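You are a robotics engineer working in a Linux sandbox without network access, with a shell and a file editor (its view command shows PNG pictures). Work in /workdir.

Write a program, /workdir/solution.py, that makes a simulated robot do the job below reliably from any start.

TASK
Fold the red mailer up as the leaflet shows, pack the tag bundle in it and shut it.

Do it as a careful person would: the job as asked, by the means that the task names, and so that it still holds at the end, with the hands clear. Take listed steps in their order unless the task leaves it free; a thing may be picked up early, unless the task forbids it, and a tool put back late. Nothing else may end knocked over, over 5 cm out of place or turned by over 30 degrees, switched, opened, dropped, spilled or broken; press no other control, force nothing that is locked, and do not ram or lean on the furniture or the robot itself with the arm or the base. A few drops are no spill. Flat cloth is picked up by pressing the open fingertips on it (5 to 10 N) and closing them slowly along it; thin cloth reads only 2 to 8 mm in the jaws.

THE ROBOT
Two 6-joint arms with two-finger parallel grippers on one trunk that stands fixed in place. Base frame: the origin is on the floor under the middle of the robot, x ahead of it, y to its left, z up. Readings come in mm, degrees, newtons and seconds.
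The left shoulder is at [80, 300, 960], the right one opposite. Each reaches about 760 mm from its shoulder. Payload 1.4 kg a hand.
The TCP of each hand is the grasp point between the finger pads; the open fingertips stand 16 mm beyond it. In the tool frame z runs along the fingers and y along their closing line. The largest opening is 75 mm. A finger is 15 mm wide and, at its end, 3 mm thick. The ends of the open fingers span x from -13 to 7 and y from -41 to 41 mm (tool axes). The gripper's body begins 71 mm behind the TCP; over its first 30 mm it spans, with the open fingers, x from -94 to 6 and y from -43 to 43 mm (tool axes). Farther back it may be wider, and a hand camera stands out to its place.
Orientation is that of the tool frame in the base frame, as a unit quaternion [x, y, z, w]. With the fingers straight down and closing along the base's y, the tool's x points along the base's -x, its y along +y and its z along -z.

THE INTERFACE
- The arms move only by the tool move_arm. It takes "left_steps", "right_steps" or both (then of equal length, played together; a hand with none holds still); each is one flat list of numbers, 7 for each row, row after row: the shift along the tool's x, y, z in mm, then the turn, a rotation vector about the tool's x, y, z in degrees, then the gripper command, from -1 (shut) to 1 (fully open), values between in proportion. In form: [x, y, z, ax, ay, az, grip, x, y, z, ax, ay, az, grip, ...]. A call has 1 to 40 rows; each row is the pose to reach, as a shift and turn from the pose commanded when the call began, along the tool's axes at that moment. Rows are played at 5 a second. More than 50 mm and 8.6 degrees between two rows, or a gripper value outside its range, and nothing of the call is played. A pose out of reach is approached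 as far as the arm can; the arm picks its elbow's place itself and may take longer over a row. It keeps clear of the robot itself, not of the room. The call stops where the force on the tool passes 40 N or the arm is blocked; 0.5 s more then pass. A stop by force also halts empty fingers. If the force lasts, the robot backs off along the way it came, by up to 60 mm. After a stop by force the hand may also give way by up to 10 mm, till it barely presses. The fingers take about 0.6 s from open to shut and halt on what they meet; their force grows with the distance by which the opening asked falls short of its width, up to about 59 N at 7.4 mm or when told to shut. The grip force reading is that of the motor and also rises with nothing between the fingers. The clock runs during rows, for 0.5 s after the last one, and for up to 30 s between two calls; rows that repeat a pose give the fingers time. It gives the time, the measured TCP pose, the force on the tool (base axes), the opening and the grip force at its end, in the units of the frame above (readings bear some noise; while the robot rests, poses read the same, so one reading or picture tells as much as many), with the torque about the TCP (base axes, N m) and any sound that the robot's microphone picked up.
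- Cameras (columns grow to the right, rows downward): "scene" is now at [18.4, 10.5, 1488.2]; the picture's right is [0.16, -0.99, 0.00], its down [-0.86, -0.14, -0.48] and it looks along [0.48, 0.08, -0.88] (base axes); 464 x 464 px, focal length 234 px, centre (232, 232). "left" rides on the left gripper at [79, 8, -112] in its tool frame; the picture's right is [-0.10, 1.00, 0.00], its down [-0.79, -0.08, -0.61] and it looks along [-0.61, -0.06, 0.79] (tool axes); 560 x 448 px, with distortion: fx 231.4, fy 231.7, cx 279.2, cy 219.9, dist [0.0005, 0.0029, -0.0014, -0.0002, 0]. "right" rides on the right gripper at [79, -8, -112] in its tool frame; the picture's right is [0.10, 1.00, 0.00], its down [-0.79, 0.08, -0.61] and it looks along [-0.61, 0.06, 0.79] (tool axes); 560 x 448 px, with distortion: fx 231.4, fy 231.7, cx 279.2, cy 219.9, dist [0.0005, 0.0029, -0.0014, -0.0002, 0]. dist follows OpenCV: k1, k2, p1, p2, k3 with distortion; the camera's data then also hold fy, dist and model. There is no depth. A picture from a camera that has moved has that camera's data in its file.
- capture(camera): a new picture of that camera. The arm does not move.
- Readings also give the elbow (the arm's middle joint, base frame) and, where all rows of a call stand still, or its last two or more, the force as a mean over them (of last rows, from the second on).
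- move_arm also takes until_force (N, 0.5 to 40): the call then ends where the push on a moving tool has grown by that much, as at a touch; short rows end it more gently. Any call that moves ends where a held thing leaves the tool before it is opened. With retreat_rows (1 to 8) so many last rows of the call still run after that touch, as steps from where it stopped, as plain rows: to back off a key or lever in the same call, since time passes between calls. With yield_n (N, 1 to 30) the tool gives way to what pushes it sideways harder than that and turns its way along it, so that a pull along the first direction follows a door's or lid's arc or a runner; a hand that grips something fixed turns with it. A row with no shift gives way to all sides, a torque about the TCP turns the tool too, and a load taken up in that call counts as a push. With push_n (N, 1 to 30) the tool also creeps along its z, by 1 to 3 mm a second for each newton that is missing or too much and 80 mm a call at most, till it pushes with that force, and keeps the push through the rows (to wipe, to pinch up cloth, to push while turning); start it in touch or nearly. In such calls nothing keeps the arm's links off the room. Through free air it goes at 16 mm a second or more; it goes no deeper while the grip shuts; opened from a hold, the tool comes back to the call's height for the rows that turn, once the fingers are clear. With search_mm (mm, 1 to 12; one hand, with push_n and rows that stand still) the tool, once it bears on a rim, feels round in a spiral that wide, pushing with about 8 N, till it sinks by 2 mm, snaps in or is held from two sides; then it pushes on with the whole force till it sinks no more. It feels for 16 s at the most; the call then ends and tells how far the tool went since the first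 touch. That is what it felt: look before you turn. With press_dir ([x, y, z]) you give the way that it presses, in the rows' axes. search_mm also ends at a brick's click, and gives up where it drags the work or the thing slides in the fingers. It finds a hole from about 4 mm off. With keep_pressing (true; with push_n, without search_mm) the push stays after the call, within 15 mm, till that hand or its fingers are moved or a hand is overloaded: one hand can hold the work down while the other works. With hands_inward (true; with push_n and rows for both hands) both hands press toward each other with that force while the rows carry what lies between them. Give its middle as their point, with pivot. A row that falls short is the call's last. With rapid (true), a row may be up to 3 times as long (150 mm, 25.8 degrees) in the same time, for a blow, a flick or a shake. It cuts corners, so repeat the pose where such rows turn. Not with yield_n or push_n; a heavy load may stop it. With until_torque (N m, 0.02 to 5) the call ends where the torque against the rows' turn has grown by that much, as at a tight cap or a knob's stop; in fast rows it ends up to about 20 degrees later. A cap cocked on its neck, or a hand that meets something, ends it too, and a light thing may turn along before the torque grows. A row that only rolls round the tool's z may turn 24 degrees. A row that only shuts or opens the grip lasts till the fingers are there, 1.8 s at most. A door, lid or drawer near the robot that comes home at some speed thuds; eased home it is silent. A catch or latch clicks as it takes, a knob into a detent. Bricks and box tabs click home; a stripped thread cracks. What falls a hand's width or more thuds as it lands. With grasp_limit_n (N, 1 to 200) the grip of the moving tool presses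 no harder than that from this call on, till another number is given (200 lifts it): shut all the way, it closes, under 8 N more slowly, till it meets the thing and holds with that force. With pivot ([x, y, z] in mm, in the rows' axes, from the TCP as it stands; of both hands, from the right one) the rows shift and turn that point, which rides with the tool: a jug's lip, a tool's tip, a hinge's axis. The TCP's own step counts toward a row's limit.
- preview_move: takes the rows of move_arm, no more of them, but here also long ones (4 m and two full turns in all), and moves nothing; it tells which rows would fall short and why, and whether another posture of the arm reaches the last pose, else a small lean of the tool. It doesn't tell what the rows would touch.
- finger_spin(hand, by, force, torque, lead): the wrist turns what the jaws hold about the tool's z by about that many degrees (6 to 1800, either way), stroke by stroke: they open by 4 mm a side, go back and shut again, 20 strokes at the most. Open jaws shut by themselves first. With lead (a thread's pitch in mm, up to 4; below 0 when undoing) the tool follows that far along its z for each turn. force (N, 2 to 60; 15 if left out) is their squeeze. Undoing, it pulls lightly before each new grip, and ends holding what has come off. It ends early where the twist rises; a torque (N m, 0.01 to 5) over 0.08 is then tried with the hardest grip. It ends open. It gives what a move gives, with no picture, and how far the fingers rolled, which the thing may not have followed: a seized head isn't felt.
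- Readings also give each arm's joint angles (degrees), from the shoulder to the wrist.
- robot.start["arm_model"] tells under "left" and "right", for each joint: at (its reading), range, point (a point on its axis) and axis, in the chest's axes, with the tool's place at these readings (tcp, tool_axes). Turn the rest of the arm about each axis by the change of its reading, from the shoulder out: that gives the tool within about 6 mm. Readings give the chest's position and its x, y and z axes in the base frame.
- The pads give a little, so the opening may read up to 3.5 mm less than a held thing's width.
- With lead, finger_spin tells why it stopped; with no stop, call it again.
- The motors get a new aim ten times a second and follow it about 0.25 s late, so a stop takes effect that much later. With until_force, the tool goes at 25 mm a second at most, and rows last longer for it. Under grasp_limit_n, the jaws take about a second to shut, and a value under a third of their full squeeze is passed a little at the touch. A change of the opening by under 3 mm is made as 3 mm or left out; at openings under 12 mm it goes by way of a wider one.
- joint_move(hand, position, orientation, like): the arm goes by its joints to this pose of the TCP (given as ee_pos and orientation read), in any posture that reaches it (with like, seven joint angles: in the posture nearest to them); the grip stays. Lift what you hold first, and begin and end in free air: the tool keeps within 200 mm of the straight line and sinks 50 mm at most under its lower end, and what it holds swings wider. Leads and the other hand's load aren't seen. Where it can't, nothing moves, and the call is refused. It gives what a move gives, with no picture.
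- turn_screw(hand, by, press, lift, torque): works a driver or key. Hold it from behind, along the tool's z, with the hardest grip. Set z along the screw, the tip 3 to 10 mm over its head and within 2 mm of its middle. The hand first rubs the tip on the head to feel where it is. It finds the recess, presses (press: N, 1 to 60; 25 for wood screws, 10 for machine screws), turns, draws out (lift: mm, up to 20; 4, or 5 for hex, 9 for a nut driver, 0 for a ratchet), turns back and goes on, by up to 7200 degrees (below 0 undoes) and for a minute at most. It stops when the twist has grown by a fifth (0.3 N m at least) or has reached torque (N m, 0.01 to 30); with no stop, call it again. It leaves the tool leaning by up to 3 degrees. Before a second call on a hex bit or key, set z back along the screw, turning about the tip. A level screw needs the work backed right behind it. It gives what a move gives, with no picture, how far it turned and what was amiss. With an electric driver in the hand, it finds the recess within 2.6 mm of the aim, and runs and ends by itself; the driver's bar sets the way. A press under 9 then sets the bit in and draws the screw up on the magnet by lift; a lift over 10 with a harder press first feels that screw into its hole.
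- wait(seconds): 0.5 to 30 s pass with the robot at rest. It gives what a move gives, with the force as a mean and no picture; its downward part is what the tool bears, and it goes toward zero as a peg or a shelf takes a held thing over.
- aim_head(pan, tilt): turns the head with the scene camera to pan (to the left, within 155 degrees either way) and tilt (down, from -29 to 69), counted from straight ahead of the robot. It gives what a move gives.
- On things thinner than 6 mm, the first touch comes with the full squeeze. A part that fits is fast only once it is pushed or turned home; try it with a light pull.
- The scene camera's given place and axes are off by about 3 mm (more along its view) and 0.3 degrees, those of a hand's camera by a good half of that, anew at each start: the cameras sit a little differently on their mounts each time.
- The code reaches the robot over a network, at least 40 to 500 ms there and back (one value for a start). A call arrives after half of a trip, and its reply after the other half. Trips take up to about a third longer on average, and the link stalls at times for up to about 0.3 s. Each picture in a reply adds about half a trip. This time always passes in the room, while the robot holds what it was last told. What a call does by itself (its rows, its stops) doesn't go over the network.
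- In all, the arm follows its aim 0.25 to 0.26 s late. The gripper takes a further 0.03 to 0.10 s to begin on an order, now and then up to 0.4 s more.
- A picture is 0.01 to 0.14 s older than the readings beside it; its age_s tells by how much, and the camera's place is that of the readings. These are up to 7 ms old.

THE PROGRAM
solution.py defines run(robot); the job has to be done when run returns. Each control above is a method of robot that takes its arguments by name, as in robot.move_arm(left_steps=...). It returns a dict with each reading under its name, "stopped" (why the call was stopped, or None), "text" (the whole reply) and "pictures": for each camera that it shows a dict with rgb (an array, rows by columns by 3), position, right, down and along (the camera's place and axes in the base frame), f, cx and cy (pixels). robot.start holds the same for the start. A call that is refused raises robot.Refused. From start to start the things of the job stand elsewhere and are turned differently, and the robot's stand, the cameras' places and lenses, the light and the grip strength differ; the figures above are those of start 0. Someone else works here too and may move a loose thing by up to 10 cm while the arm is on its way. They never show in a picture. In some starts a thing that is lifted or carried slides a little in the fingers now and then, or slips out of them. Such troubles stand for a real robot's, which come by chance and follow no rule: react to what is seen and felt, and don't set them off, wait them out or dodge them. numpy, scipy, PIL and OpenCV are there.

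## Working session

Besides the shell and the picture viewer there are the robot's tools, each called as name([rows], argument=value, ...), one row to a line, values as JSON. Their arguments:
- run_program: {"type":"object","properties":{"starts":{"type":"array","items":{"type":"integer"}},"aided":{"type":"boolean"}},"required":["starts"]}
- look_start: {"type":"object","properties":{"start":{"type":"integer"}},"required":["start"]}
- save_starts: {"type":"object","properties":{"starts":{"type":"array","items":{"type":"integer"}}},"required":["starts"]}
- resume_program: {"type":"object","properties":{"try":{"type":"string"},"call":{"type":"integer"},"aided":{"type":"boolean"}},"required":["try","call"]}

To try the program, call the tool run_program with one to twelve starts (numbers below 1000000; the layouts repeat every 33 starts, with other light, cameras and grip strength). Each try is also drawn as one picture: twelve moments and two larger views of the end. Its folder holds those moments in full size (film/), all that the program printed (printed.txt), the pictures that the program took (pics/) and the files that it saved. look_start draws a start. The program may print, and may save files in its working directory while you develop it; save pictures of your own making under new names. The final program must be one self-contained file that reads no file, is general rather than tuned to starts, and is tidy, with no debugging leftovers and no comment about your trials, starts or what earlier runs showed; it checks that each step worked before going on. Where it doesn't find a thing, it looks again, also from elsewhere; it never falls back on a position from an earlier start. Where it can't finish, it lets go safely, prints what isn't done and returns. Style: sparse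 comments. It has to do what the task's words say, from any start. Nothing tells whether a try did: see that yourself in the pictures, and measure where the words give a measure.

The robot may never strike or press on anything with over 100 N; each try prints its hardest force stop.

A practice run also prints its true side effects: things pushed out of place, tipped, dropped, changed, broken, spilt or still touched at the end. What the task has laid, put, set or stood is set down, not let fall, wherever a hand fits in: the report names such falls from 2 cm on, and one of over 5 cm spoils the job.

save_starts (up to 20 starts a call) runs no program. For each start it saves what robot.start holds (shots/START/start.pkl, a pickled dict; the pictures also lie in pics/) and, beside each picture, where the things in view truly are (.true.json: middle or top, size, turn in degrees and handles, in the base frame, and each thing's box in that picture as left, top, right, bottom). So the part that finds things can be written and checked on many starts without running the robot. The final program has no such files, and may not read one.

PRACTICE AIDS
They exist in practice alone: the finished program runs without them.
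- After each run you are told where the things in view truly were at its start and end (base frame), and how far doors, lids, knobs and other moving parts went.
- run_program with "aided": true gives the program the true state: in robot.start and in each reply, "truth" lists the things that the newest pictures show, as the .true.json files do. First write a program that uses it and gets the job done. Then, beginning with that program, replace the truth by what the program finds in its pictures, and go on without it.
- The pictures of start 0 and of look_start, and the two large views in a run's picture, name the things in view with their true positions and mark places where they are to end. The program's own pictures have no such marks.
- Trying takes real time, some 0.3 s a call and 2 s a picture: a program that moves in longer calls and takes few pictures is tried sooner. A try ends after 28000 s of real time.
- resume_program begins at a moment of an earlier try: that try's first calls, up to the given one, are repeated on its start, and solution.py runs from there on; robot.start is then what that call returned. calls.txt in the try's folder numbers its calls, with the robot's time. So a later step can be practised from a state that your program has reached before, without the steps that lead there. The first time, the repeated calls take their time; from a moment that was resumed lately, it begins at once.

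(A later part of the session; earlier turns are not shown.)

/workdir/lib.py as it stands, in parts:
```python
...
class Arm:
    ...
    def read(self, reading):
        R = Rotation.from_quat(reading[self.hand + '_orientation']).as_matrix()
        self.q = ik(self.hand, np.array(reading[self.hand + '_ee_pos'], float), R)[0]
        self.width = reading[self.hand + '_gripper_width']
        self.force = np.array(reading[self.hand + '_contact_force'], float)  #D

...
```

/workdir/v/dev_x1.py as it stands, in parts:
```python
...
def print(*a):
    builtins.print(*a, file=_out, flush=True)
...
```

```bash
cd /workdir && sed -n '/== 5/,/== 6/p' runs/138_start2730/out.txt | cut -c1-170 | sed 's/ Ro=.*//' | head -70; cat > dev/zside.py <<'E'
import glob,re,numpy as np
for f in sorted(glob.glob('runs/*/out.txt')):
    run=int(f.split('/')[1].split('_')[0])
    if run<106: continue
    t=open(f).read(); m=re.search(r'== 5 .*?(?=== 6|== end)',t,re.S)
    if not m: continue
    t5=m.group(0); c=re.search(r'call (\d+)',t5).group(1)
    tries=len(re.findall(r'raise_walls sl',t5)); al=re.findall(r'alongs \[([^\]]*)\] \[([^\]]*)\] (\S+)',t5)
    ls=re.findall(r'(\d+) lift_side .*?front=(\S+) back=(\S+)',t5); sd=re.findall(r'\d+ side .*?front=(\S+) back=(\S+)',t5)
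    clicks=re.findall(r'! (\d+) .*click',t5)
    print(f.split('/')[1],re.findall(r'table (\d+)',t)[-1:], 'looks',tries,al and (al[-1][0],al[-1][1].split()[1]),'lift',ls and ls[-1][1:],'click after',ls and clicks and int(clicks[0])-int(ls[-1][0]),'refail',sd,'TROUBLE' if 'Trouble' in t5 else '')
E
python3 dev/zside.py
```

```text
== 5 right side wall call 218 t=433 cpu=23
 221 raise_walls sl [412.  75. -90.] e[-0.  -0.1  0. ] 0.84/395 front=56 back=48 lid=-13 Lfe=93 Lbe=92
 225 raise_walls sl [412.  75. -90.] e[-0.4  0.3  0.4] 0.87/370 front=72 back=70 lid=-18 Lfe=93 Lbe=92
    alongs [32.3 33.8] [-77.1  -0.   46.5] 42.9
 228 raise_walls sl [413.  76. -90.] e[ 0.4  0.8 -0. ] 0.86/391 front=90 back=87 lid=-16 Lfe=93/88 Lbe=92
    alongs [31.9 35.6] [-78.1  -1.1  37.4] 15.4
 231 raise_walls sl [412.  75. -90.] e[-0.   0.1  0.1] 0.88/492 front=68 back=66 lid=-17 Lfe=93/88 Lbe=93
 234 raise_walls sl [412.  76. -90.] e[-0.1  0.5 -0. ] 0.89/424 front=68 back=66 lid=-16 Lfe=93/88 Lbe=93
 238 raise_walls sl [412.  75. -90.] e[-0.5  0.1  0.2] 0.87/365 front=74 back=69 lid=-18 Lfe=93/88 Lbe=93
    alongs [28.9 24.9] [-79.4   4.1  47. ] 55.0
 241 raise_walls sl [412.  76. -90.] e[ 0.3  0.5 -0.1] 0.85/375 front=83 back=89 lid=-17 Lfe=92 Lbe=93
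    alongs [33.7 25.5] [-78.2   2.1  41. ] 27.1
 244 raise_walls sl [413.  76. -90.] e[0.6 0.5 0.1] 0.87/390 front=86 back=92 lid=-15 Lfe=92 Lbe=93
    alongs [35.9 26.1] [-78.6   2.9  38.8] 19.8
 247 raise_walls sl [411.  76. -90.] e[-0.7  0.7  0.1] 0.88/502 front=68 back=66 lid=-15 Lfe=92 Lbe=93
 250 raise_walls sl [412.  75. -90.] e[-0.5  0.4 -0.1] 0.90/429 front=68 back=67 lid=-16 Lfe=92 Lbe=94
 254 raise_walls sl [412.  75. -90.] e[-0.7  0.2  0.1] 0.87/363 front=72 back=71 lid=-19 Lfe=92 Lbe=94
    alongs [29.3 23.8] [-79.4   3.4  47. ] 55.4
 257 raise_walls sl [412.  75. -90.] e[ 0.3  0.5 -0. ] 0.86/369 front=84 back=90 lid=-15 Lfe=92 Lbe=94
    alongs [33.2 24.5] [-78.3   2.5  40.8] 27.5
 260 raise_walls sl [413.  75. -90.] e[0.6 0.4 0.1] 0.86/380 front=87 back=92 lid=-15 Lfe=92 Lbe=94
    alongs [34.6 25.7] [-78.2   2.5  38.9] 21.3
 263 raise_walls sl [412.  75. -90.] e[-0.5 -0.1  0.1] 0.88/491 front=68 back=66 lid=-15 Lfe=92 Lbe=94
 266 raise_walls sl [411.  75. -90.] e[-0.9 -0.3 -0. ] 0.90/410 front=68 back=67 lid=-16 Lfe=92 Lbe=95
 270 raise_walls sl [412.  75. -90.] e[-0.4 -0.1  0.2] 0.88/354 front=74 back=72 lid=-19 Lfe=92 Lbe=95
    alongs [24.7 27.9] [-77.9  -0.9  47.6] 55.0
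 273 raise_walls sl [412.  77. -90.] e[0.3 1.1 0.2] 0.82/343 front=92 back=83 lid=-15 Lfe=92 Lbe=95
    alongs [22.8 33.6] [-76.5  -2.5  41.4] 28.2
 276 raise_walls sl [412.  76. -90.] e[ 0.3  0.9 -0. ] 0.85/367 front=91 back=88 lid=-16 Lfe=92 Lbe=95
    alongs [23.8 33.7] [-77.6  -4.1  39.9] 24.4
 279 raise_walls sl [412.  75. -90.] e[-0.1  0.2  0.1] 0.88/491 front=68 back=67 lid=-18 Lfe=92 Lbe=94
 282 raise_walls sl [411.  75. -90.] e[-0.7  0.3 -0. ] 0.89/416 front=68 back=67 lid=-17 Lfe=92 Lbe=95
 286 raise_walls sl [411.  75. -90.] e[-0.5  0.1  0.2] 0.88/371 front=74 back=69 lid=-19 Lfe=92 Lbe=95
    alongs [30.4 23.6] [-79.1   5.2  47.7] 55.0
 289 raise_walls sl [412.  77. -90.] e[-0.1  1.3  0.2] 0.86/373 front=81 back=87 lid=-15 Lfe=92 Lbe=95
    alongs [38.5 23.6] [-77.7   5.5  41.9] 27.3
 292 raise_walls sl [412.  76. -90.] e[-0.3  0.7  0.1] 0.89/400 front=68 back=92 lid=-14 Lfe=91 Lbe=95
    alongs [48.3 25.1] [-77.4   5.4  38. ] 17.6
 295 raise_walls sl [411.  76. -90.] e[-0.6  1.   0.2] 0.88/506 front=68 back=66 lid=-15 Lfe=91 Lbe=94
Trouble: the front and back walls don't come upright
    295 raise_walls:1556 < side:1870 < attempt:2111 [ 26.1 618.8 417.8 488.4 188.2 196.1  49.3  25.6 147.1]
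 298 attempt s [412.  76. -90.] e[-0.3  1.  -0.2] 0.92/369 front=65? back=67? lid=-19? Lfe=91 Lbe=95
 301 raise_walls sl [412.  76. -90.] e[-0.6  0.6 -0. ] 0.90/437 front=68 back=67 lid=-16 Lfe=91 Lbe=94
 305 raise_walls sl [412.  75. -90.] e[-0.5  0.3  0.2] 0.88/356 front=75 back=70 lid=-18 Lfe=91 Lbe=94
    alongs [26.3 26.3] [-78.7   1.9  47.2] 55.2
 308 raise_walls sl [413.  75. -90.] e[ 0.6  0.5 -0. ] 0.85/370 front=87 back=90 lid=-16 Lfe=91 Lbe=94
    alongs [28.3 26.9] [-79.1  -0.5  40.5] 27.3
    slant 37 17
 315 lift_side slr [413.  74. -90.] e[ 1.1 -0.9 -0.1] 0.86/507 front=87 back=90 lid=-16 Lfe=91 Lbe=93
   ! 327 ['heard: click']
 333 attempt s [413.  75. -90.] e[ 0.4 -0.4  0.2] 0.91/323 lid=-17? Lfe=91 Lbe=93
== 6 left side wall call 333 t=584 cpu=29
106_start0 ['220'] looks 7 ('26.3 26.9', '0.5') lift ('91', '89') click after 12 refail [] 
106_start19 ['320'] looks 7 ('28.9 25.7', '0.7') lift ('87', '90') click after 9 refail [] 
106_start22 ['364'] looks 6 ('24.9 29.7', '-0.4') lift ('95', '92') click after 13 refail [] 
106_start23 ['370'] looks 7 ('25.7 28. ', '-0.3') lift ('93', '90') click after 8 refail [] 
106_start24 ['216'] looks 27 ('30.2 27.1', '1.8') lift ('91', '89') click after 12 refail [] TROUBLE
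106_start27 ['216'] looks 11 ('26.  29.8', '-1.8') lift ('90', '88') click after 11 refail [] 
106_start28 ['318'] looks 7 ('26.4 27.8', '0.2') lift ('92', '89') click after 7 refail [] 
106_start29 ['270'] looks 7 ('23.3 31.5', '-2.') lift ('92', '85') click after 22 refail [] 
106_start30 ['414'] looks 13 ('23.6 32.2', '-2.8') lift ('93', '89') click after 14 refail [] 
106_start31 ['268'] looks 7 ('28.  26.7', '1.1') lift ('91', '89') click after 7 refail [] 
106_start32 ['266'] looks 7 ('26.7 28.3', '-0.5') lift ('92', '89') click after 7 refail [] 
106_start5 ['370'] looks 7 ('23.5 30.1', '-1.') lift ('92', '87') click after 7 refail [] 
115_start10 ['318'] looks 7 ('32.8 25. ', '2.5') lift ('87', '90') click after 8 refail [] 
115_start12 ['266'] looks 12 ('24.7 30. ', '-1.3') lift ('92', '87') click after 7 refail [] 
115_start13 ['314'] looks 12 ('25.3 29.2', '-2.1') lift ('90', '90') click after 9 refail [] 
115_start18 ['368'] looks 7 ('24.1 29. ', '0.2') lift ('94', '87') click after 7 refail [] 
115_start2 ['320'] looks 16 ('30.2 24.5', '1.9') lift ('89', '90') click after 7 refail [] 
115_start21 ['318'] looks 7 ('27.2 26.1', '0.6') lift ('90', '90') click after 7 refail [] 
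115_start28 ['318'] looks 7 ('30.7 25.8', '0.9') lift ('87', '91') click after 8 refail [] 
115_start3 ['264'] looks 13 ('26.1 30.2', '-0.9') lift ('92', '88') click after 8 refail [] 
115_start30 ['412'] looks 11 ('26.  26.8', '-0.1') lift ('91', '90') click after 9 refail [] 
115_start6 ['268'] looks 12 ('25. 29.', '0.7') lift ('94', '87') click after 8 refail [] 
115_start7 ['318'] looks 12 ('28.2 26.8', '0.3') lift ('88', '88') click after 7 refail [] 
115_start9 ['272'] looks 12 ('24.2 28. ', '-1.4') lift ('91', '90') click after 7 refail [] 
119_start951 ['218'] looks 38 ('30.  26.6', '1.2') lift ('92', '89') click after [] refail [('87', '77'), ('86', '71'), ('93', '88/58')] TROUBLE
122_start23 ['370'] looks 11 ('27.  27.7', '0.8') lift ('91', '89') click after 7 refail [] 
122_start26 ['316'] looks 22 ('25.8 30. ', '-2.3') lift ('90', '89') click after 8 refail [] 
122_start28 ['320'] looks 7 ('28.4 26.1', '0.7') lift ('89', '90') click after 7 refail [] 
122_start30 ['416'] looks 12 ('24.4 28.7', '0.3') lift ('92', '88') click after 8 refail [] 
122_start7 ['318'] looks 11 ('24.1 29.4', '-2.1') lift ('92', '89') click after 8 refail [] 
122_start951 ['220'] looks 7 ('28.7 25.8', '0.1') lift ('88', '91') click after 11 refail [] 
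126_start2532 ['226'] looks 12 ('27.5 27.4', '-0.5') lift ('88', '89') click after 8 refail [] 
126_start2566 ['266'] looks 7 ('31.5 26.2', '1.9') lift ('85', '89') click after 8 refail [] 
128_start2532 [] looks 8 ('31.8 26.4', '1.') lift ('87', '92') click after 7 refail [] 
129_start2566 [] looks 12 ('27.3 27.2', '0.5') lift ('92', '89') click after [] refail [] TROUBLE
130_start2566 [] looks 3 ('23.4 29. ', '-1.8') lift [] click after [] refail [] 
138_start2730 ['220'] looks 27 ('28.3 26.9', '-0.5') lift ('87', '90') click after 12 refail [] TROUBLE
138_start2733 ['218'] looks 12 ('27.3 28.1', '-0.8') lift ('87', '89') click after 8 refail [] 
138_start2743 ['216'] looks 12 ('26.3 28.8', '-0.4') lift ('92', '90') click after 7 refail [] 
138_start2763 ['220'] looks 12 ('26.6 28.1', '-0.5') lift ('89', '87') click after 8 refail [] 
138_start2785 ['320'] looks 7 ('26.5 27.3', '-0.4') lift ('90', '89') click after 8 refail [] 
138_start2792 ['420'] looks 14 ('26.4 30.6', '-1.1') lift ('84', '91') click after [] refail [('80', '81'), ('94', '63')] TROUBLE
```

```bash
cd /workdir && ls dev v | head -100 && wc -l dev/[a-m]_*.py solution.py && cat dev/k_job.py
```

```text
dev:
a_kin.py
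b_model.py
c_view.py
cals.pk
d_arm.py
dbg.py
dry.py
e_room.py
edges.pk
edges.py
f_hands.py
fitb.py
fitc.py
g_eyes.py
h_move.py
k_job.py
layouts.pk
layouts.py
m_run.py
mc.py
mom.py
mosaic.py
off.py
old
ops.py
ortho.py
probe.py
slid.py
sub.py
t_flat.py
tables.pk
vis0.py
x1.py
x10.py
x2.py
x3.py
x4.py
x5.py
x6.py
x7.py
x8.py
x9.py
z1.py
zc.py
zeval.py
zfront.py
zlid.py
zmem.py
zpin.py
zpin2.py
zpk.py
zq.py
zq2.py
zq3.py
zr.py
zraw.py
zre.py
zsee.py
zside.py
zst.py
ztab.py

v:
a.png
all.png
b.png
d1.txt
d2.txt
d3.txt
dev_118_backup
dev_123_backup
dev_137_backup
dev_x1.py
fin.py
final_116.py
final_123.py
final_137.py
l0.png
lib_115.py
m1.txt
m2.txt
mc_old_a.txt
mc_old_b.txt
s0.png
t.py
   136 dev/a_kin.py
   141 dev/b_model.py
   268 dev/c_view.py
   153 dev/d_arm.py
    73 dev/e_room.py
   119 dev/f_hands.py
   185 dev/g_eyes.py
   342 dev/h_move.py
   631 dev/k_job.py
    96 dev/m_run.py
  2082 solution.py
  4226 total


# ---------------------------------------------------------------- folding

LENGTH = {'front': 157, 'back': 157, 'lid': 145, 'tuck': 137, 'outer': 93, 'top': 87, 'ear': 43, 'wing': 83}
WORKER = {-1: 'left', 1: 'right'}
WALLS = 'front', 'back'
LID_DEPTH = 78  # from the TCP to the crease of the pinched lid
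SLANTS = 28, 31, 34, 37  # how far a hand that folds a side wall may lean toward the robot
TUCKED = 122  # far enough for the tuck flap to pass inside the front wall, but it stays springy and holds the lid


def moment(kind, angle):
    """What it takes to fold a crease so far, in N mm."""
    return 0.028 * LENGTH[kind] * np.clip(0.41 * angle + 8, 0, max(angle, 0))


def pad(R, toward, width):
    """The end of the pad of the finger that lies toward a side."""
    return vec(1, np.sign(R[:, 1] @ toward) * width / 2, 16)


def side_angles(s, outer, top, inner):
    return {('outer', s): outer, ('top', s): top, ('inner', s): inner}


def front_push(box, lean, angle, share=1.0):
    """The outer pad on the front wall, at first on its overhanging edge; the tool starts with this lean."""
    width = np.interp(angle, (0, 40, 90), (75, 70, 30))
    R = frame(box.way(0.1, sin(np.interp(angle, (0, 60), (lean, 10))), -1), box.way(-1, 0))
    if angle < 80:
        depth = np.interp(angle, (30, 70), (min(1.3 * lean + 1, 14), 8))
        p = box.at(-42, -WALL - 45.5 * cos(angle), 0.8 + 45.5 * sin(angle)) + R[:, 2] * depth
        push = box.way(0, np.interp(angle, (25, 50), (max(9 - lean / 2, 4), 4)))
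    else:
        p = box.but({'front': angle}).at(-42, -WALL - 38, 0, 'front')
        push = moment('front', angle) / 38 * box.way(0, sin(angle), cos(angle))
    return Aim(p, R, width, push * share, pad(R, box.way(0, -1), width))


def wall_grip(box, angle, width=SHUT):
    box = box.but({'front': angle})
    return Aim(box.at(-42, -WALL - 22, CARD / 2, 'front'), frame(box.way(0, 1, 0, 'front'), box.way(-1, 0)), width)


def side_grip(box, tilt, width=SHUT):
    return Aim(box.at(-78, -20, 28), frame(box.way(0, sin(tilt), -cos(tilt)), box.way(0, -1)), width)


def way_to(start, end):
    return places_between(start, vec(*end[:2], start[2] + wrap(end[2] - start[2])))


class Folder(Mover):
    def __init__(self, robot):
        super().__init__(robot)
        self.lid_depth, self.slant = LID_DEPTH, SLANTS[0]

    def hold(self, hand, work, boxes, spots, force=20, gripping=False):
        """Pins the card down on one of these spots, clear of the other hand's work and of the card in all these states."""
        card = np.vstack([raised_points(box) for box in boxes])
        work = work[::max(len(work) // 7, 1)] + work[-1:]
        out = outward(hand, self.box.origin)[0]

        def options():
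            for tilt in (30, 20, 42):
                for azimuth in (0, 25, 50, -25, 75):
                    for roll in (0, 45, -45, 90, -90):
                        R = frame(pointing(out - SIGN[hand] * azimuth, tilt), -pointing(out, 90)) @ spin([0, 0, roll])
                        yield from (Aim(self.box.at(u, v, CARD), R, tip=lowest_tip(R)) for u, v in spots)

        def room(aim):
            own = min(self.room(hand, [aim, aim.shifted(-aim.R[:, 2] * 60)], work[-1]), hand_gap(aim, card).min(initial=99) + 6)
            return own if own < 4 else min(own, self.room(OTHER[hand], work, aim, alone=False))

        aim = choose(options(), room)
        if not gripping and self.room(hand, [aim], alone=False) < min(room(aim), 15):
            self.park(OTHER[hand])
        self.travel(hand, aim.shifted(-aim.R[:, 2] * 60))
        self.confirm()
        self.go(hand, aim.shifted(-aim.R[:, 2] * 4), speed=100)
        self.go(hand, aim.shifted(UP * 2), aim.but(push=-UP * 4), aim.but(push=-UP * force), speed=50)

    def skis(self, s, tilt=54, turn=0):
        """The orientation in which the slopes of both fingers lie level across a side of the box."""
        way = self.box.way(-s * cos(turn), sin(turn))
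        return frame(way * sin(tilt) - UP * cos(tilt), way)

    def steady(self, s, work, spot=(78, -12), width=24):
        """Holds the box down by a finished side wall."""
        hand, p = WORKER[s], self.box.at(s * spot[0], spot[1], 48.6)
        aims = (Aim(p, self.skis(s, tilt, turn), width, tip=vec(-15, 0, 6)) for tilt in (44, 50, 55) for turn in (0, -10, -20, 10, -30))
        aim = choose(aims, lambda aim: min(self.room(hand, [aim], work[0]), self.room(OTHER[hand], work, aim, alone=False) - 4), 14)
        starts = aim.shifted(UP * 30), aim.shifted(UP * 5 - 28 * aim.R[:, 2])
        self.travel(hand, choose(starts, lambda start: hand_gap(start, self.things()).min(), 10, -np.inf))
        self.confirm()
        self.go(hand, aim.shifted(UP * 3), *[aim.but(push=-UP * force) for force in (7, 7, 11, 17)], speed=50)
        self.see()

    def ear_press(self, s, angles, alongs, force=0):
        """The fingers on the top edges of a side's ears, so far along them, with the walls at these angles."""
        box = self.box.but(dict(zip(WALLS, angles)))
        front, back = (box.at(s * (EAR + along), k * (WALL + 54.3 - 0.6 * along), 0.8, (wall + ' ear', s))
                       for wall, k, along in zip(WALLS, (-1, 1), alongs))
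        _, span, rise = (back - front) @ box.R
        R = spin(box.way(np.degrees(np.arctan2(rise, max(span, 50))), 0)) @ self.skis(s)
        return Aim((front + back) / 2, R, max(span - 11, SHUT), -UP * force, vec(-21, 0, 0))

    def wall_angles(self):
        return vec(*(self.box.angles[wall] for wall in WALLS))

    def raise_walls(self, s):
        """Draws the front and back walls upright by the ears of one side, and holds them so."""
        hand, press, drift = WORKER[s], partial(self.ear_press, s), 0
        for _ in range(5):
            angles = self.wall_angles()
            aside = np.interp(angles.min(), (50, 66), (-0.5, 1.5)) - drift
            options = (vec(a + aside, a - aside) for a in np.arange(26, 36, 0.5))
            alongs = choose(options, lambda option: OPEN - press(angles, option).width, 0, -np.inf)
            self.travel(hand, press(angles, alongs).shifted(UP * 30))
            self.confirm()
            self.go(hand, press(angles, alongs).shifted(UP * 3), *[press(angles, alongs, force) for force in (7, 7, 14, 14)], speed=50)
            for goal, force in ((72, 18), (90, 18), (91, 18)):
                ends = np.maximum(angles, goal)
                self.play({hand: [press(a, alongs, force) for a in np.linspace(angles, ends, int((ends - angles).max() / 5) + 2)[1:]]})
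                box, tool = self.see(dict(zip(WALLS, ends))), self.arms[hand].actual(vec(-21, 0, 0))
                angles = self.wall_angles()
                touches = (tool.p + box.way(0, k * (tool.width + 11) / 2) for k in (-1, 1))
                alongs = vec(*(s * box.local(p, (wall + ' ear', s))[0] - EAR for wall, p in zip(WALLS, touches)))
                print('    alongs', alongs, self.box.local(tool.p), tool.width)  #D
                if angles.min() > 85 or alongs.max() > 40:
                    break
            if angles.min() > 85 and alongs.max() < 33:
                return
            # the fingers have slid along the ears; the walls now rest steeper, which gives a better hold
            drift += np.clip((box.local(tool.p)[1] - 0.8) / 2, -2, 2)
            self.let_go(hand)
            self.see({'front': 66, 'back': 64})
        raise Trouble("the front and back walls don't come upright")

    def release(self, hand):
        self.let_go(hand)
        self.park(hand, OTHER[hand])

    def pry(self, hand, edge, angles, force):
        """Lifts a flat flap by the friction of a pad on its cut edge; gives the way off it."""
        def pushed(angle, along, down=0, out=0):
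            aim, inward = edge(angle)
            return aim.shifted(-inward * out, push=inward * along - UP * down)
        self.travel(hand, pushed(0, 0, out=4).shifted(UP * 30))
        self.go(hand, pushed(0, 0, out=4).shifted(UP * 3), speed=80)
        touch = (0, 1, 4), (0, 5, 4), (0, 5, 4), (3, 5, 2), (6, 4), (6, 4), (force(0) + 1, 2.5), (force(0), 1)
        self.play({hand: [pushed(0, *x) for x in touch] + [pushed(a, force(a)) for a in angles]})
        return pushed(angles[-1], 0), pushed(angles[-1] * 0.8, 0, out=22)

    # ------------------------------------------------------------ back wall

    def lid_edge(self, chord):
        box = self.box
        R, r = frame(box.way(0, -sin(4), -cos(4)), box.way(-1, 0)), TIP - WALL - min(chord, 45) ** 2 / 400
        return (Aim(box.at(0, WALL + r * cos(chord), r * sin(chord) + 0.2), R, 70, tip=pad(R, box.way(0, 1), 70)),
                box.way(0, -cos(chord), -sin(chord)))

    def lid_grip(self, back, bend, width=SHUT, share=0.0, place=None):
        box = Mailer(self.box.place if place is None else place, {'back': back, 'lid': bend})
        force = share * (moment('back', back) + moment('lid', -bend)) / (LID - WALL)
        return Aim(box.at(0, LID, CARD / 2, 'lid'), frame(box.way(0, -1, 0, 'lid'), box.way(-1, 0)), width,
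                   force * box.way(0, 0, 1, 'back'), vec(1, 0, self.lid_depth))

    def lift_lid(self):
        hand = 'left'
        # a first lift leaves the edge just off the table, where the pad gets below it
        self.go(hand, *self.pry(hand, self.lid_edge, np.arange(1, 20, 2), lambda a: 7), speed=60)
        for _ in range(5):
            self.pry(hand, self.lid_edge, np.r_[1:30:2, 31:65:3], lambda a: np.interp(a, (15, 40, 55), (4, 2, 1)))
            self.go(hand, self.lid_edge(0)[0].but(p=self.box.at(0, 84, 98), push=self.box.way(0, -1.5)), speed=70)
            back = self.see({'back': 33, 'lid': 59}, {'back': 0, 'lid': 0}).angles['back']
            if back > 15:
                return self.pinch_lid(back, 88 - back)
            self.box = self.box.but({'back': 0, 'lid': 0})
        raise Trouble("the lid doesn't lift")

    def pinch_lid(self, back, bend):
        self.lid_depth = LID_DEPTH
        self.go('left', self.lid_grip(back, bend, 30), *[self.lid_grip(back, bend)] * 4, speed=60, grasp_limit_n=40)
        crease, tool = self.see({'back': back, 'lid': bend}).at(0, LID, CARD / 2, 'lid'), self.arms['left'].actual()
        self.lid_depth = (crease - tool.tcp()) @ tool.R[:, 2]

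    def take_lid(self):
        """Takes the raised lid between the fingers, coming from its side."""
        self.lid_depth, back = LID_DEPTH, self.box.angles['back']
        rest, bend = self.box.angles['lid'], self.upright(self.box.place) - back

        def way_in(turn):
            wide = self.lid_grip(back, turn, OPEN)
            wide = wide.shifted(self.box.but({'lid': turn}).way(0, 0, np.clip(95 * sin(rest - turn), -45, 45), 'lid'))
            return [wide.shifted(self.box.way(-150, 0)), wide]
        aside, wide = choose(map(way_in, np.arange(max(rest, bend - 20), bend + 25, 5)), partial(self.room, 'left'), 5)
        self.travel('left', aside)
        self.confirm()
        self.go('left', wide, speed=90)
        self.pinch_lid(back, bend)

    def upright(self, place):
        """The angle at which the left arm can hold the lid with the blank at a place."""
        return choose(range(82, 120, 4), lambda back: self.arms['left'].joints(self.lid_grip(back, 0, place=place).shifted(UP * 4))[1], 8)

    def back_wall(self):
        grip, flat = self.lid_grip, self.box.at(0, TIP, 0, 'tuck')[2] < TABLE + 60
        if flat:
            self.box = Mailer(self.box.place)
            self.bring_blank()
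        self.loose |= {'back', 'lid'}
        self.hold('right', [self.lid_edge(0)[0], self.lid_edge(40)[0], *(grip(*x, share=1) for x in ((42, 45), (90, 0), (140, -45)))],
                  [self.box.but({'back': 140, 'lid': -45})], [(0, -18), (15, -18)])
        self.see()
        self.lift_lid() if flat else self.take_lid()
        self.go('left', *[grip(*x, share=1) for x in ((42, 45), (55, 32), (72, 16), (90, 0)) if x[0] > self.box.angles['back']], speed=60)
        self.go('left', *[grip(*x, share=1) for x in ((110, -20), (125, -35), (140, -45))], speed=70)
        self.peek()  #D
        self.go('left', grip(120, -30, share=0.5), grip(100, -15), grip(82, 0), speed=70)
        self.see({'back': 82, 'lid': 0})
        self.go('left', grip(82, 0).shifted(UP * 4))
        self.let_go('right')
        self.park('right')
        self.drag_by_lid()

    def drag_by_lid(self):
        """Takes the blank to where its front wall sticks out over the table's edge."""
        goal = self.overhang_place()
        path = way_to(self.box.place, goal)
        backs = np.maximum.accumulate([self.upright(place) for place in path])
        back, aim = backs[-1], goal
        self.go('left', *[self.lid_grip(a, 0, place=place).shifted(UP * 4) for a, place in zip(backs, path)], speed=100)
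        self.box = self.box.but({'back': back, 'lid': 0})
        for _ in range(2):
            self.box = self.box.at_place(goal)
            miss = (Mailer(goal).at(-42, -RIM) - self.see().at(-42, -RIM))[0]
            if not 1.5 < abs(miss) < 25:
                break
            aim = aim + (miss, 0, 0)
            self.go('left', self.lid_grip(back, 0, place=aim).shifted(UP * 4), speed=50)
        box, wide = self.box, self.lid_grip(back, 0, OPEN, place=aim)
        self.hold('right', [self.arms['left'].aim, wide], [box], [(104, 0), (150, 0)], 12, gripping=True)
        self.go('left', wide, wide.shifted(box.way(-150, 0)), speed=100)
        self.box = box.but({'back': 72, 'lid': -12})
        self.let_go('right')
        self.park()

    # ------------------------------------------------------------ front wall

    def front_room(self, box, lean):
        return self.room('left', [front_push(box, lean, 0, 0).shifted(box.way(0, -lean / 2))])

    def overhang_place(self):
        return choose((self.edge_place + (x, 0, 0) for x in range(14)), lambda place: self.front_room(Mailer(place), 8), 2, -np.inf)

    def bring_to_edge(self):
        """Shoves the blank, if need be, to where a finger gets below the edge of its front wall."""
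< truncated lines 359-472 >
... lean=0, width=SHUT, reach=23, share=1.0):
        """One finger on the inner wall, which is turned by over against the outer wall."""
        box = self.box
        bent = box.but(side_angles(s, outer, over / 2, over / 2))
        p, R = bent.at(s * (INNER + reach), -6, 0, ('inner', s)), self.side_lean(s, lean)
        arms = [box.local(p) - box.local(bent.at(s * u, 0, 0.8, on)) for u, on in ((SIDE, 'bottom'), (130, ('top', s)))]
        force = np.linalg.solve([(-a[2], s * a[0]) for a in arms], [moment('outer', outer), moment('top', over / 2)])
        force *= share * min(1, 4.5 / max(np.linalg.norm(force), 1e-6))
        tip = pad(R, box.way(-s, 0), width + np.interp(outer + over, (170, 200), (5.6, 0))) + (5, 0, 0)
        return Aim(p, R, width, box.way(s * force[0], 0, force[1]), tip)

    def lift_side(self, s):
        for _ in range(6):
            if self.box.at(s * END, 0, 0, ('inner', s))[2] > TABLE + 11 or self.box.angles['outer', s] > 30:
                return
            self.go(WORKER[s], *self.pry(WORKER[s], partial(self.side_edge, s), np.arange(4, 77, 6), lambda a: 4), speed=60)
            self.see(side_angles(s, 0, 17, 3), side_angles(s, 0, 0, 0))
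        raise Trouble("a side doesn't lift")

    def roll_side(self, s, held, ease):
        hand, way, push = WORKER[s], self.box.way, partial(self.side_push, s)
        if self.box.angles['outer', s] < 75:
            under = push(0, 25, 50, share=0)
            self.travel(hand, under.shifted(way(s * 45, 0, 25)))
            self.go(hand, under.shifted(way(s * 30, 0)), under, push(10, 42, 50, share=0.5), push(35, 50, 45), push(50, 54, 35),
                    push(65, 60, 22, 25), push(80, 66, 10, 45), push(90, 75, 0, 56, 30), speed=45)
        else:
            self.travel(hand, push(90, 75, 0, 56, 30, 0).shifted(UP * 20))
        if 'front' in self.loose:
            # walls that lean in would prop the top strip
            front, back = (self.box.angles[wall] for wall in WALLS)
            over = np.clip(max(front, back) - 88, 0, 3) + ease
            self.press_walls(held, OTHER[hand], 1.6 * over, np.clip((back - front) / 2, -3, 3), 17 - 2.5 * over)
        self.go(hand, *[push(*x, 32) for x in ((88, 105, -5, 56), (88, 130, -12, 54), (90, 152, -20, 42))], speed=45)
        self.peek()  #D

    def press_walls(self, held, hand, wider, aside, force):
        self.go(hand, *[held.but(width=max(held.width + wider, SHUT), push=self.box.way(0, aside, -force))] * 3, speed=30)
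        self.peek()  #D

    def side_pinch(self, s, u, z, width=None, slant=None):
        """One finger at this place on the inner wall, the other on the outer wall's top edge."""
        R, gap = self.side_lean(s, -20, slant), (SIDE + CARD / 2 - u) * cos(20) + (48.6 - z) * sin(20)
        return Aim(self.box.at(s * u, -6, z), R, gap if width is None else width, tip=pad(R, self.box.way(-s, 0), gap) + (5, 0, 0))

    def side_room(self, s, held, slant):
        pinches = [self.side_pinch(s, u, z, slant=slant) for u, z in ((62, 19), (75, 8))]
        return self.room(WORKER[s], pinches, held.but(push=-UP * 8), alone=False)

    def lock_side(self, s, held):
        """Pinches the doubled wall and slides down it till the tab drops into its slot; whether it has."""
        hand, pinch = WORKER[s], partial(self.side_pinch, s)
        self.heard, shut = '', pinch(75.2, 22.5, SHUT)
        self.go(hand, pinch(62, 19), pinch(62, 19), speed=40)
        self.go(hand, pinch(68, 20.5, SHUT), *[shut] * 4, grasp_limit_n=30)
        self.peek()  #D
        for squeeze, down in ((5, 12), (18, 21)):
            if 'click' not in self.heard:
                self.go(hand, shut, shut, shut.shifted(-UP * down), speed=15, grasp_limit_n=squeeze)
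                self.peek()  #D
            # it only takes while the front and back walls are square
            for press in ((0, 0, 17), (-3, 0, 20), (-3, 4, 20), (-3, -4, 20), (6, 0, 9), (0, 0, 14), (-7, 0, 23)):
                if 'click' not in self.heard and 'front' in self.loose:
                    self.press_walls(held, OTHER[hand], *press)
        self.go(hand, shut.shifted(-UP * 5), *[shut.shifted(-UP * 5, width=34)] * 3, grasp_limit_n=200)
        self.go(hand, shut.shifted(UP * 35, width=34), shut.shifted(self.box.way(s * 25, 0, 60), width=34), speed=90)
        return 'click' in self.heard

    def tab_shows(self, s):
        """Whether the holding hand's camera sees a side's white tab out of its slot."""
        view = self.look(WORKER[-s])
        sweep = np.array([self.box.at(s * u, v, z) for u, z in ((72, 3), (48, 3), (28, 30), (36, 40)) for v in (-7, 7)])
        green = view.rgb[..., 1][view.paint([sweep]) > view.hidden]
        return len(green) < 100 or (green > 1.7 * np.median(green) + 30).sum() > 6

    def side(self, s):
        self.centre_box()
        self.loose |= set(side_angles(s, 0, 0, 0))
        push, self.slant = partial(self.side_push, s), SLANTS[0]
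        if 'front' in self.loose:
            self.raise_walls(-s)
        else:
            self.steady(-s, [self.side_edge(s, 76)[0], push(90, 75, 0, 56, 30), push(90, 152, -20, 42, 32), push(90, 180, -20, 12, 25)])
        held = self.arms[WORKER[-s]].aim
        self.slant = choose(SLANTS, partial(self.side_room, s, held), 14, -np.inf)
        print('    slant', self.slant, round(self.side_room(s, held, self.slant)))  #D
        done = dict.fromkeys([*side_angles(s, 0, 0, 0), ('front ear', s), ('back ear', s), *WALLS], 90)
        self.lift_side(s)
        for ease in (0, 1, -1):
            self.roll_side(s, held, ease)
            self.box = self.box.but(done)
            if not self.lock_side(s, held):
                self.press_walls(held, WORKER[-s], 0, 0, 17)
                tab = self.tab_shows(s)
                if self.confirm({}, side_angles(s, 88, 55, 85), side_angles(s, 60, 50, 60)).angles['outer', s] < 84 or tab:
                    continue
            self.box, self.loose = self.box.but(done), self.loose - set(done)
            return self.release(WORKER[-s])
        raise Trouble("a side wall's tab doesn't go into its slot")

    # ------------------------------------------------------------ lid

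    def wing_tilt(self, s, turn):
        return self.box.R @ spin([0, 0, -s * turn]) @ frame((-s * sin(50), 0, -cos(50)), (s, 0, 0))

    def wing_grip(self, s, angle, width=SHUT):
        p = self.box.but({'lid': 0, ('wing', s): angle}).at(s * (WING + 16), LID + 48, CARD / 2, ('wing', s))
        return Aim(p, self.wing_tilt(s, angle), width, tip=vec(-5, 0, 16))

    def wing_squeeze(self, s, angle, lid=0, behind=0, reach=23):
        """The front finger on the wing, the other one behind the lid."""
        box = self.box.but({'lid': 0})
        p, R = box.but({('wing', s): angle, 'lid': lid}).at(s * (WING + reach), LID + 52, 0, ('wing', s)), self.wing_tilt(s, 0)
        width = box.local(p, 'lid')[2] + behind
        tip = pad(R, box.way(0, -1), width + np.interp(angle, (70, 110), (5.6, 0))) - (6, 0, 0)
        return Aim(p, R, width, box.way(-s * np.interp(angle, (60, 100, 140), (0, 3.5, 0)), 0), tip)

    def turn_wing(self, s):
        hand, grip, way = WORKER[s], partial(self.wing_grip, s), self.box.way
        start = grip(0, 60).shifted(way(0, 8))
        self.travel(hand, start.shifted(way(s * 45, 0, 15)))
        self.go(hand, start, grip(0, 30), *[grip(0)] * 3, speed=80, grasp_limit_n=25)
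        self.play({hand: [grip(a) for a in np.linspace(5, 116, 23)]})
        self.pause(6)
        self.play({hand: [grip(a) for a in np.linspace(109, 66, 7)] + [grip(66, 16)] * 2})
        self.go(hand, grip(66, 16).shifted(way(s * 22, -30, 10)), speed=80)
        self.go(hand, self.wing_squeeze(s, 60, 0, 40).shifted(way(s * 45, -6, 5)))

    def squeeze_wing(self, s, most):
        hand, squeeze, way = WORKER[s], partial(self.wing_squeeze, s), self.box.way
        first, lid = min(self.box.angles['wing', s], 70), self.box.angles['lid']
        start = squeeze(first, lid, 40, 27)
        self.travel(hand, start.shifted(way(s * 45, -6, 5)))
        self.go(hand, start.shifted(way(s * 12, 0)), speed=80)
        self.go(hand, squeeze(80, lid, 40, 26), squeeze(95, lid / 2 - 4, 38, 24), squeeze(115, -13, 36), squeeze(128, -8, 15),
                squeeze(142), squeeze(most), squeeze(most), speed=45, grasp_limit_n=25)
        self.pause(4)
        self.peek()  #D
        loose = squeeze(most).about(POINT).but(width=62).shifted(way(0, -17))
        self.go(hand, loose, loose.shifted(way(s * 75, 0, 15)), speed=60)

    def wing(self, s):
        name, grip = ('wing', s), partial(self.wing_grip, s)
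        self.centre_box()
        self.loose.add(name)
        self.steady(-s, [grip(0), grip(60), grip(115), self.wing_squeeze(s, 165)])
        for most in (159, 159, 164, 169, 174):
            self.turn_wing(s) if self.box.angles[name] < 40 else self.squeeze_wing(s, most)
            # a wing that stands out more would jam on the side wall
            if self.see(*({name: a, 'lid': -3} for a in (88, 62, 0))).angles[name] > 84.5:
                self.loose.remove(name)
                return self.release(WORKER[-s])
        raise Trouble("a wing doesn't stay folded")

    def tuck_grip(self, lid, tuck, width=SHUT):
        box = self.box.but({'lid': lid, 'tuck': tuck})
        return Aim(box.at(-25, TUCK + 12, CARD / 2, 'tuck'), frame(box.way(0, -1, 0, 'tuck'), box.way(-1, 0)), width)

    def tuck_squeeze(self, lid, tuck, tilt=8, behind=0, reach=28, force=0):
        """One finger on the tuck flap, the other behind or on the lid."""
        box = self.box.but({'lid': lid, 'tuck': tuck})
        lean = np.interp(self.bench_place[0], (410, 480), (16, 25))
        p, R = box.at(-12, TUCK + reach, 0, 'tuck'), box.R @ spin([tilt, 0, 0]) @ frame((sin(lean), 0, -cos(lean)), (-1, 0, 0))
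        width = box.local(p, 'lid')[2] / cos(lid - tilt) + behind
        tip = pad(R, box.way(0, -1), width + np.interp(tuck + lid - tilt, (70, 110), (5.6, 0))) + (6, 0, 0)
        return Aim(p, R, width, unit(box.at(-12, LID, 0, 'lid') - p) * force, tip)

    def lid_press(self, lid, tilt, width, force):
        p, R = self.box.but({'lid': lid}).at(-12, TUCK - 26, 0, 'lid'), self.tuck_squeeze(lid, 90, tilt).R
        return Aim(p, R, width, -UP * force, pad(R, self.box.way(0, 1), width) + (6, 0, 0))

    def fold_tuck(self):
        """Creases the tuck flap; whether it has."""
        hand, grip, box = 'left', self.tuck_grip, self.box
        tilts, out = np.clip(box.angles['tuck'] - 10, 8, 45) + np.arange(0, 25, 6), box.way(0, 45, 0, 'tuck')

        def wide(tilt):
            return grip(0, tilt, 70).but(p=box.at(-25, TUCK + 12, CARD / 2, 'tuck'))
        tilt = choose(tilts, lambda tilt: self.room(hand, [wide(tilt).shifted(out)]), 4)
        self.travel(hand, wide(tilt).shifted(out))
        self.go(hand, wide(tilt), grip(4, tilt, 30), *[grip(4, tilt)] * 3, speed=80, grasp_limit_n=25)
        self.play({hand: [grip(4 - 30 * t, tilt + (108 - tilt) * t) for t in np.linspace(0.05, 1, 22)]})
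        self.pause(6)
        held = self.arms[hand].width > CARD / 2
        self.play({hand: [grip(-26 + 28 * t, 108 - 47 * t) for t in np.linspace(0.12, 1, 8)] + [grip(2, 61, 24)] * 2})
        self.go(hand, grip(2, 61, 24).shifted(-grip(2, 61).R[:, 2] * 40), speed=80)
        self.see({'lid': -4, 'tuck': 60}, {'lid': -8})
        if held:
            self.box = self.box.but({'tuck': 61})
        return self.box.angles['tuck'] > 35

    def lid_lift(self, angle):
        """The shut fingers below the lid, so far round its crease."""
        radius = np.interp(angle, (0, 84), (80, 98))
        return Aim(self.box.at(-42, WALL - radius * sin(angle), 47 + radius * cos(angle)), self.tuck_squeeze(0, 90, 43).R)

    def reopen_lid(self):
        sweep = [self.lid_lift(a) for a in np.arange(min(self.box.angles['lid'] + 35, 84), -18, -7)]
        self.steady(1, sweep[::2], (82, -42), SHUT)
        self.travel('left', sweep[0].shifted(self.box.way(0, -35, 10)))
        self.go('left', *sweep, speed=50)
        self.pause(3)
        self.let_go('left')
        self.see(*({'lid': -3, 'tuck': a} for a in (45, 20, 0)))
        self.let_go('right')
        self.park()

    def bend_tuck(self):
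        """Takes the tuck flap and the upright lid between the fingers, and bends the flap in."""
        hand, grip, squeeze = 'left', self.tuck_grip, self.tuck_squeeze
        self.steady(1, [grip(4, 8), grip(-11, 58), grip(-26, 108), squeeze(15, 64, 0, 25), squeeze(0, 165)], (78, -31), 12)
        if not any(self.fold_tuck() for _ in range(2)):
            raise Trouble("the tuck flap doesn't fold")
        start = squeeze(self.box.angles['lid'] - 3, 58, 8, 25, 31)
        self.travel(hand, start.shifted(self.box.way(0, 8, 20)))
        self.go(hand, start.shifted(self.box.way(0, 4, 4)), squeeze(8, 60, 4, 25, 31, 0.5), squeeze(16, 68, -2, 20, 30, 1),
                squeeze(20, 80, -8, 15, force=2), squeeze(22, 95, -8, 10, force=3), squeeze(22, 106, -8, 8, force=4),
                speed=45, grasp_limit_n=40)
        # the opening that clamps the flap at the right angle depends on where the finger has landed on it
        crease, arm = self.see({'lid': 22, 'tuck': 104}).at(-12, TUCK, CARD / 2, 'lid'), self.arms[hand]
        reach = np.clip(np.linalg.norm((arm.actual(arm.aim.tip).p - crease) @ self.box.R[:, 1:]), 16, 35)
        print('    reach', round(reach, 1))  #D
        self.go(hand, *[squeeze(24, TUCKED, -8, reach=reach, force=2)] * 4, speed=45)
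        self.peek()  #D
        self.let_go('right')
        return reach

    def lid(self):
        hand, press = 'left', self.lid_press
        self.loose |= {'lid', 'tuck'}
        if self.box.angles['lid'] < 68:
            self.centre_box()
            if self.box.angles['lid'] > 12:
                self.reopen_lid()
            reach = self.bend_tuck()
            self.play({hand: [self.tuck_squeeze(a, TUCKED, a - 32, reach=reach) for a in range(27, 76, 4)]})
            self.peek()  #D
            self.go(hand, press(75, 25, 42, 2), speed=45)
        else:
            self.travel(hand, press(50, 5, 52, 0))
        self.go(hand, press(78, 5, 52, 3), speed=45)
        self.go(hand, press(89, 0, 56, 5), press(93, 0, 56, 10), press(93, 0, 56, 10), speed=30)
        self.peek()  #D
        self.box = self.box.but({'lid': 91, 'tuck': 88})
        self.park('right')
        # a crease that is held for a while springs back less
        self.pause(8)
        self.let_go(hand, 110)
        self.inspect_lid()

    def inspect_lid(self):
        """Looks at the lid from above, then from the side."""
        outcomes = [{'lid': lid, 'tuck': tuck} for lid, tuck in ((90, 88), (72, 75), (50, 60), (15, 60))]
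        box = self.see(*outcomes, place=(15, 15, 8))
        self.park()
        self.travel('right', self.wing_squeeze(1, 60, 0, 40).but(p=box.at(150, 0, 75)))
        if self.see(*outcomes).angles['lid'] > 84:
            self.loose -= {'lid', 'tuck'}
        self.park('right')
```

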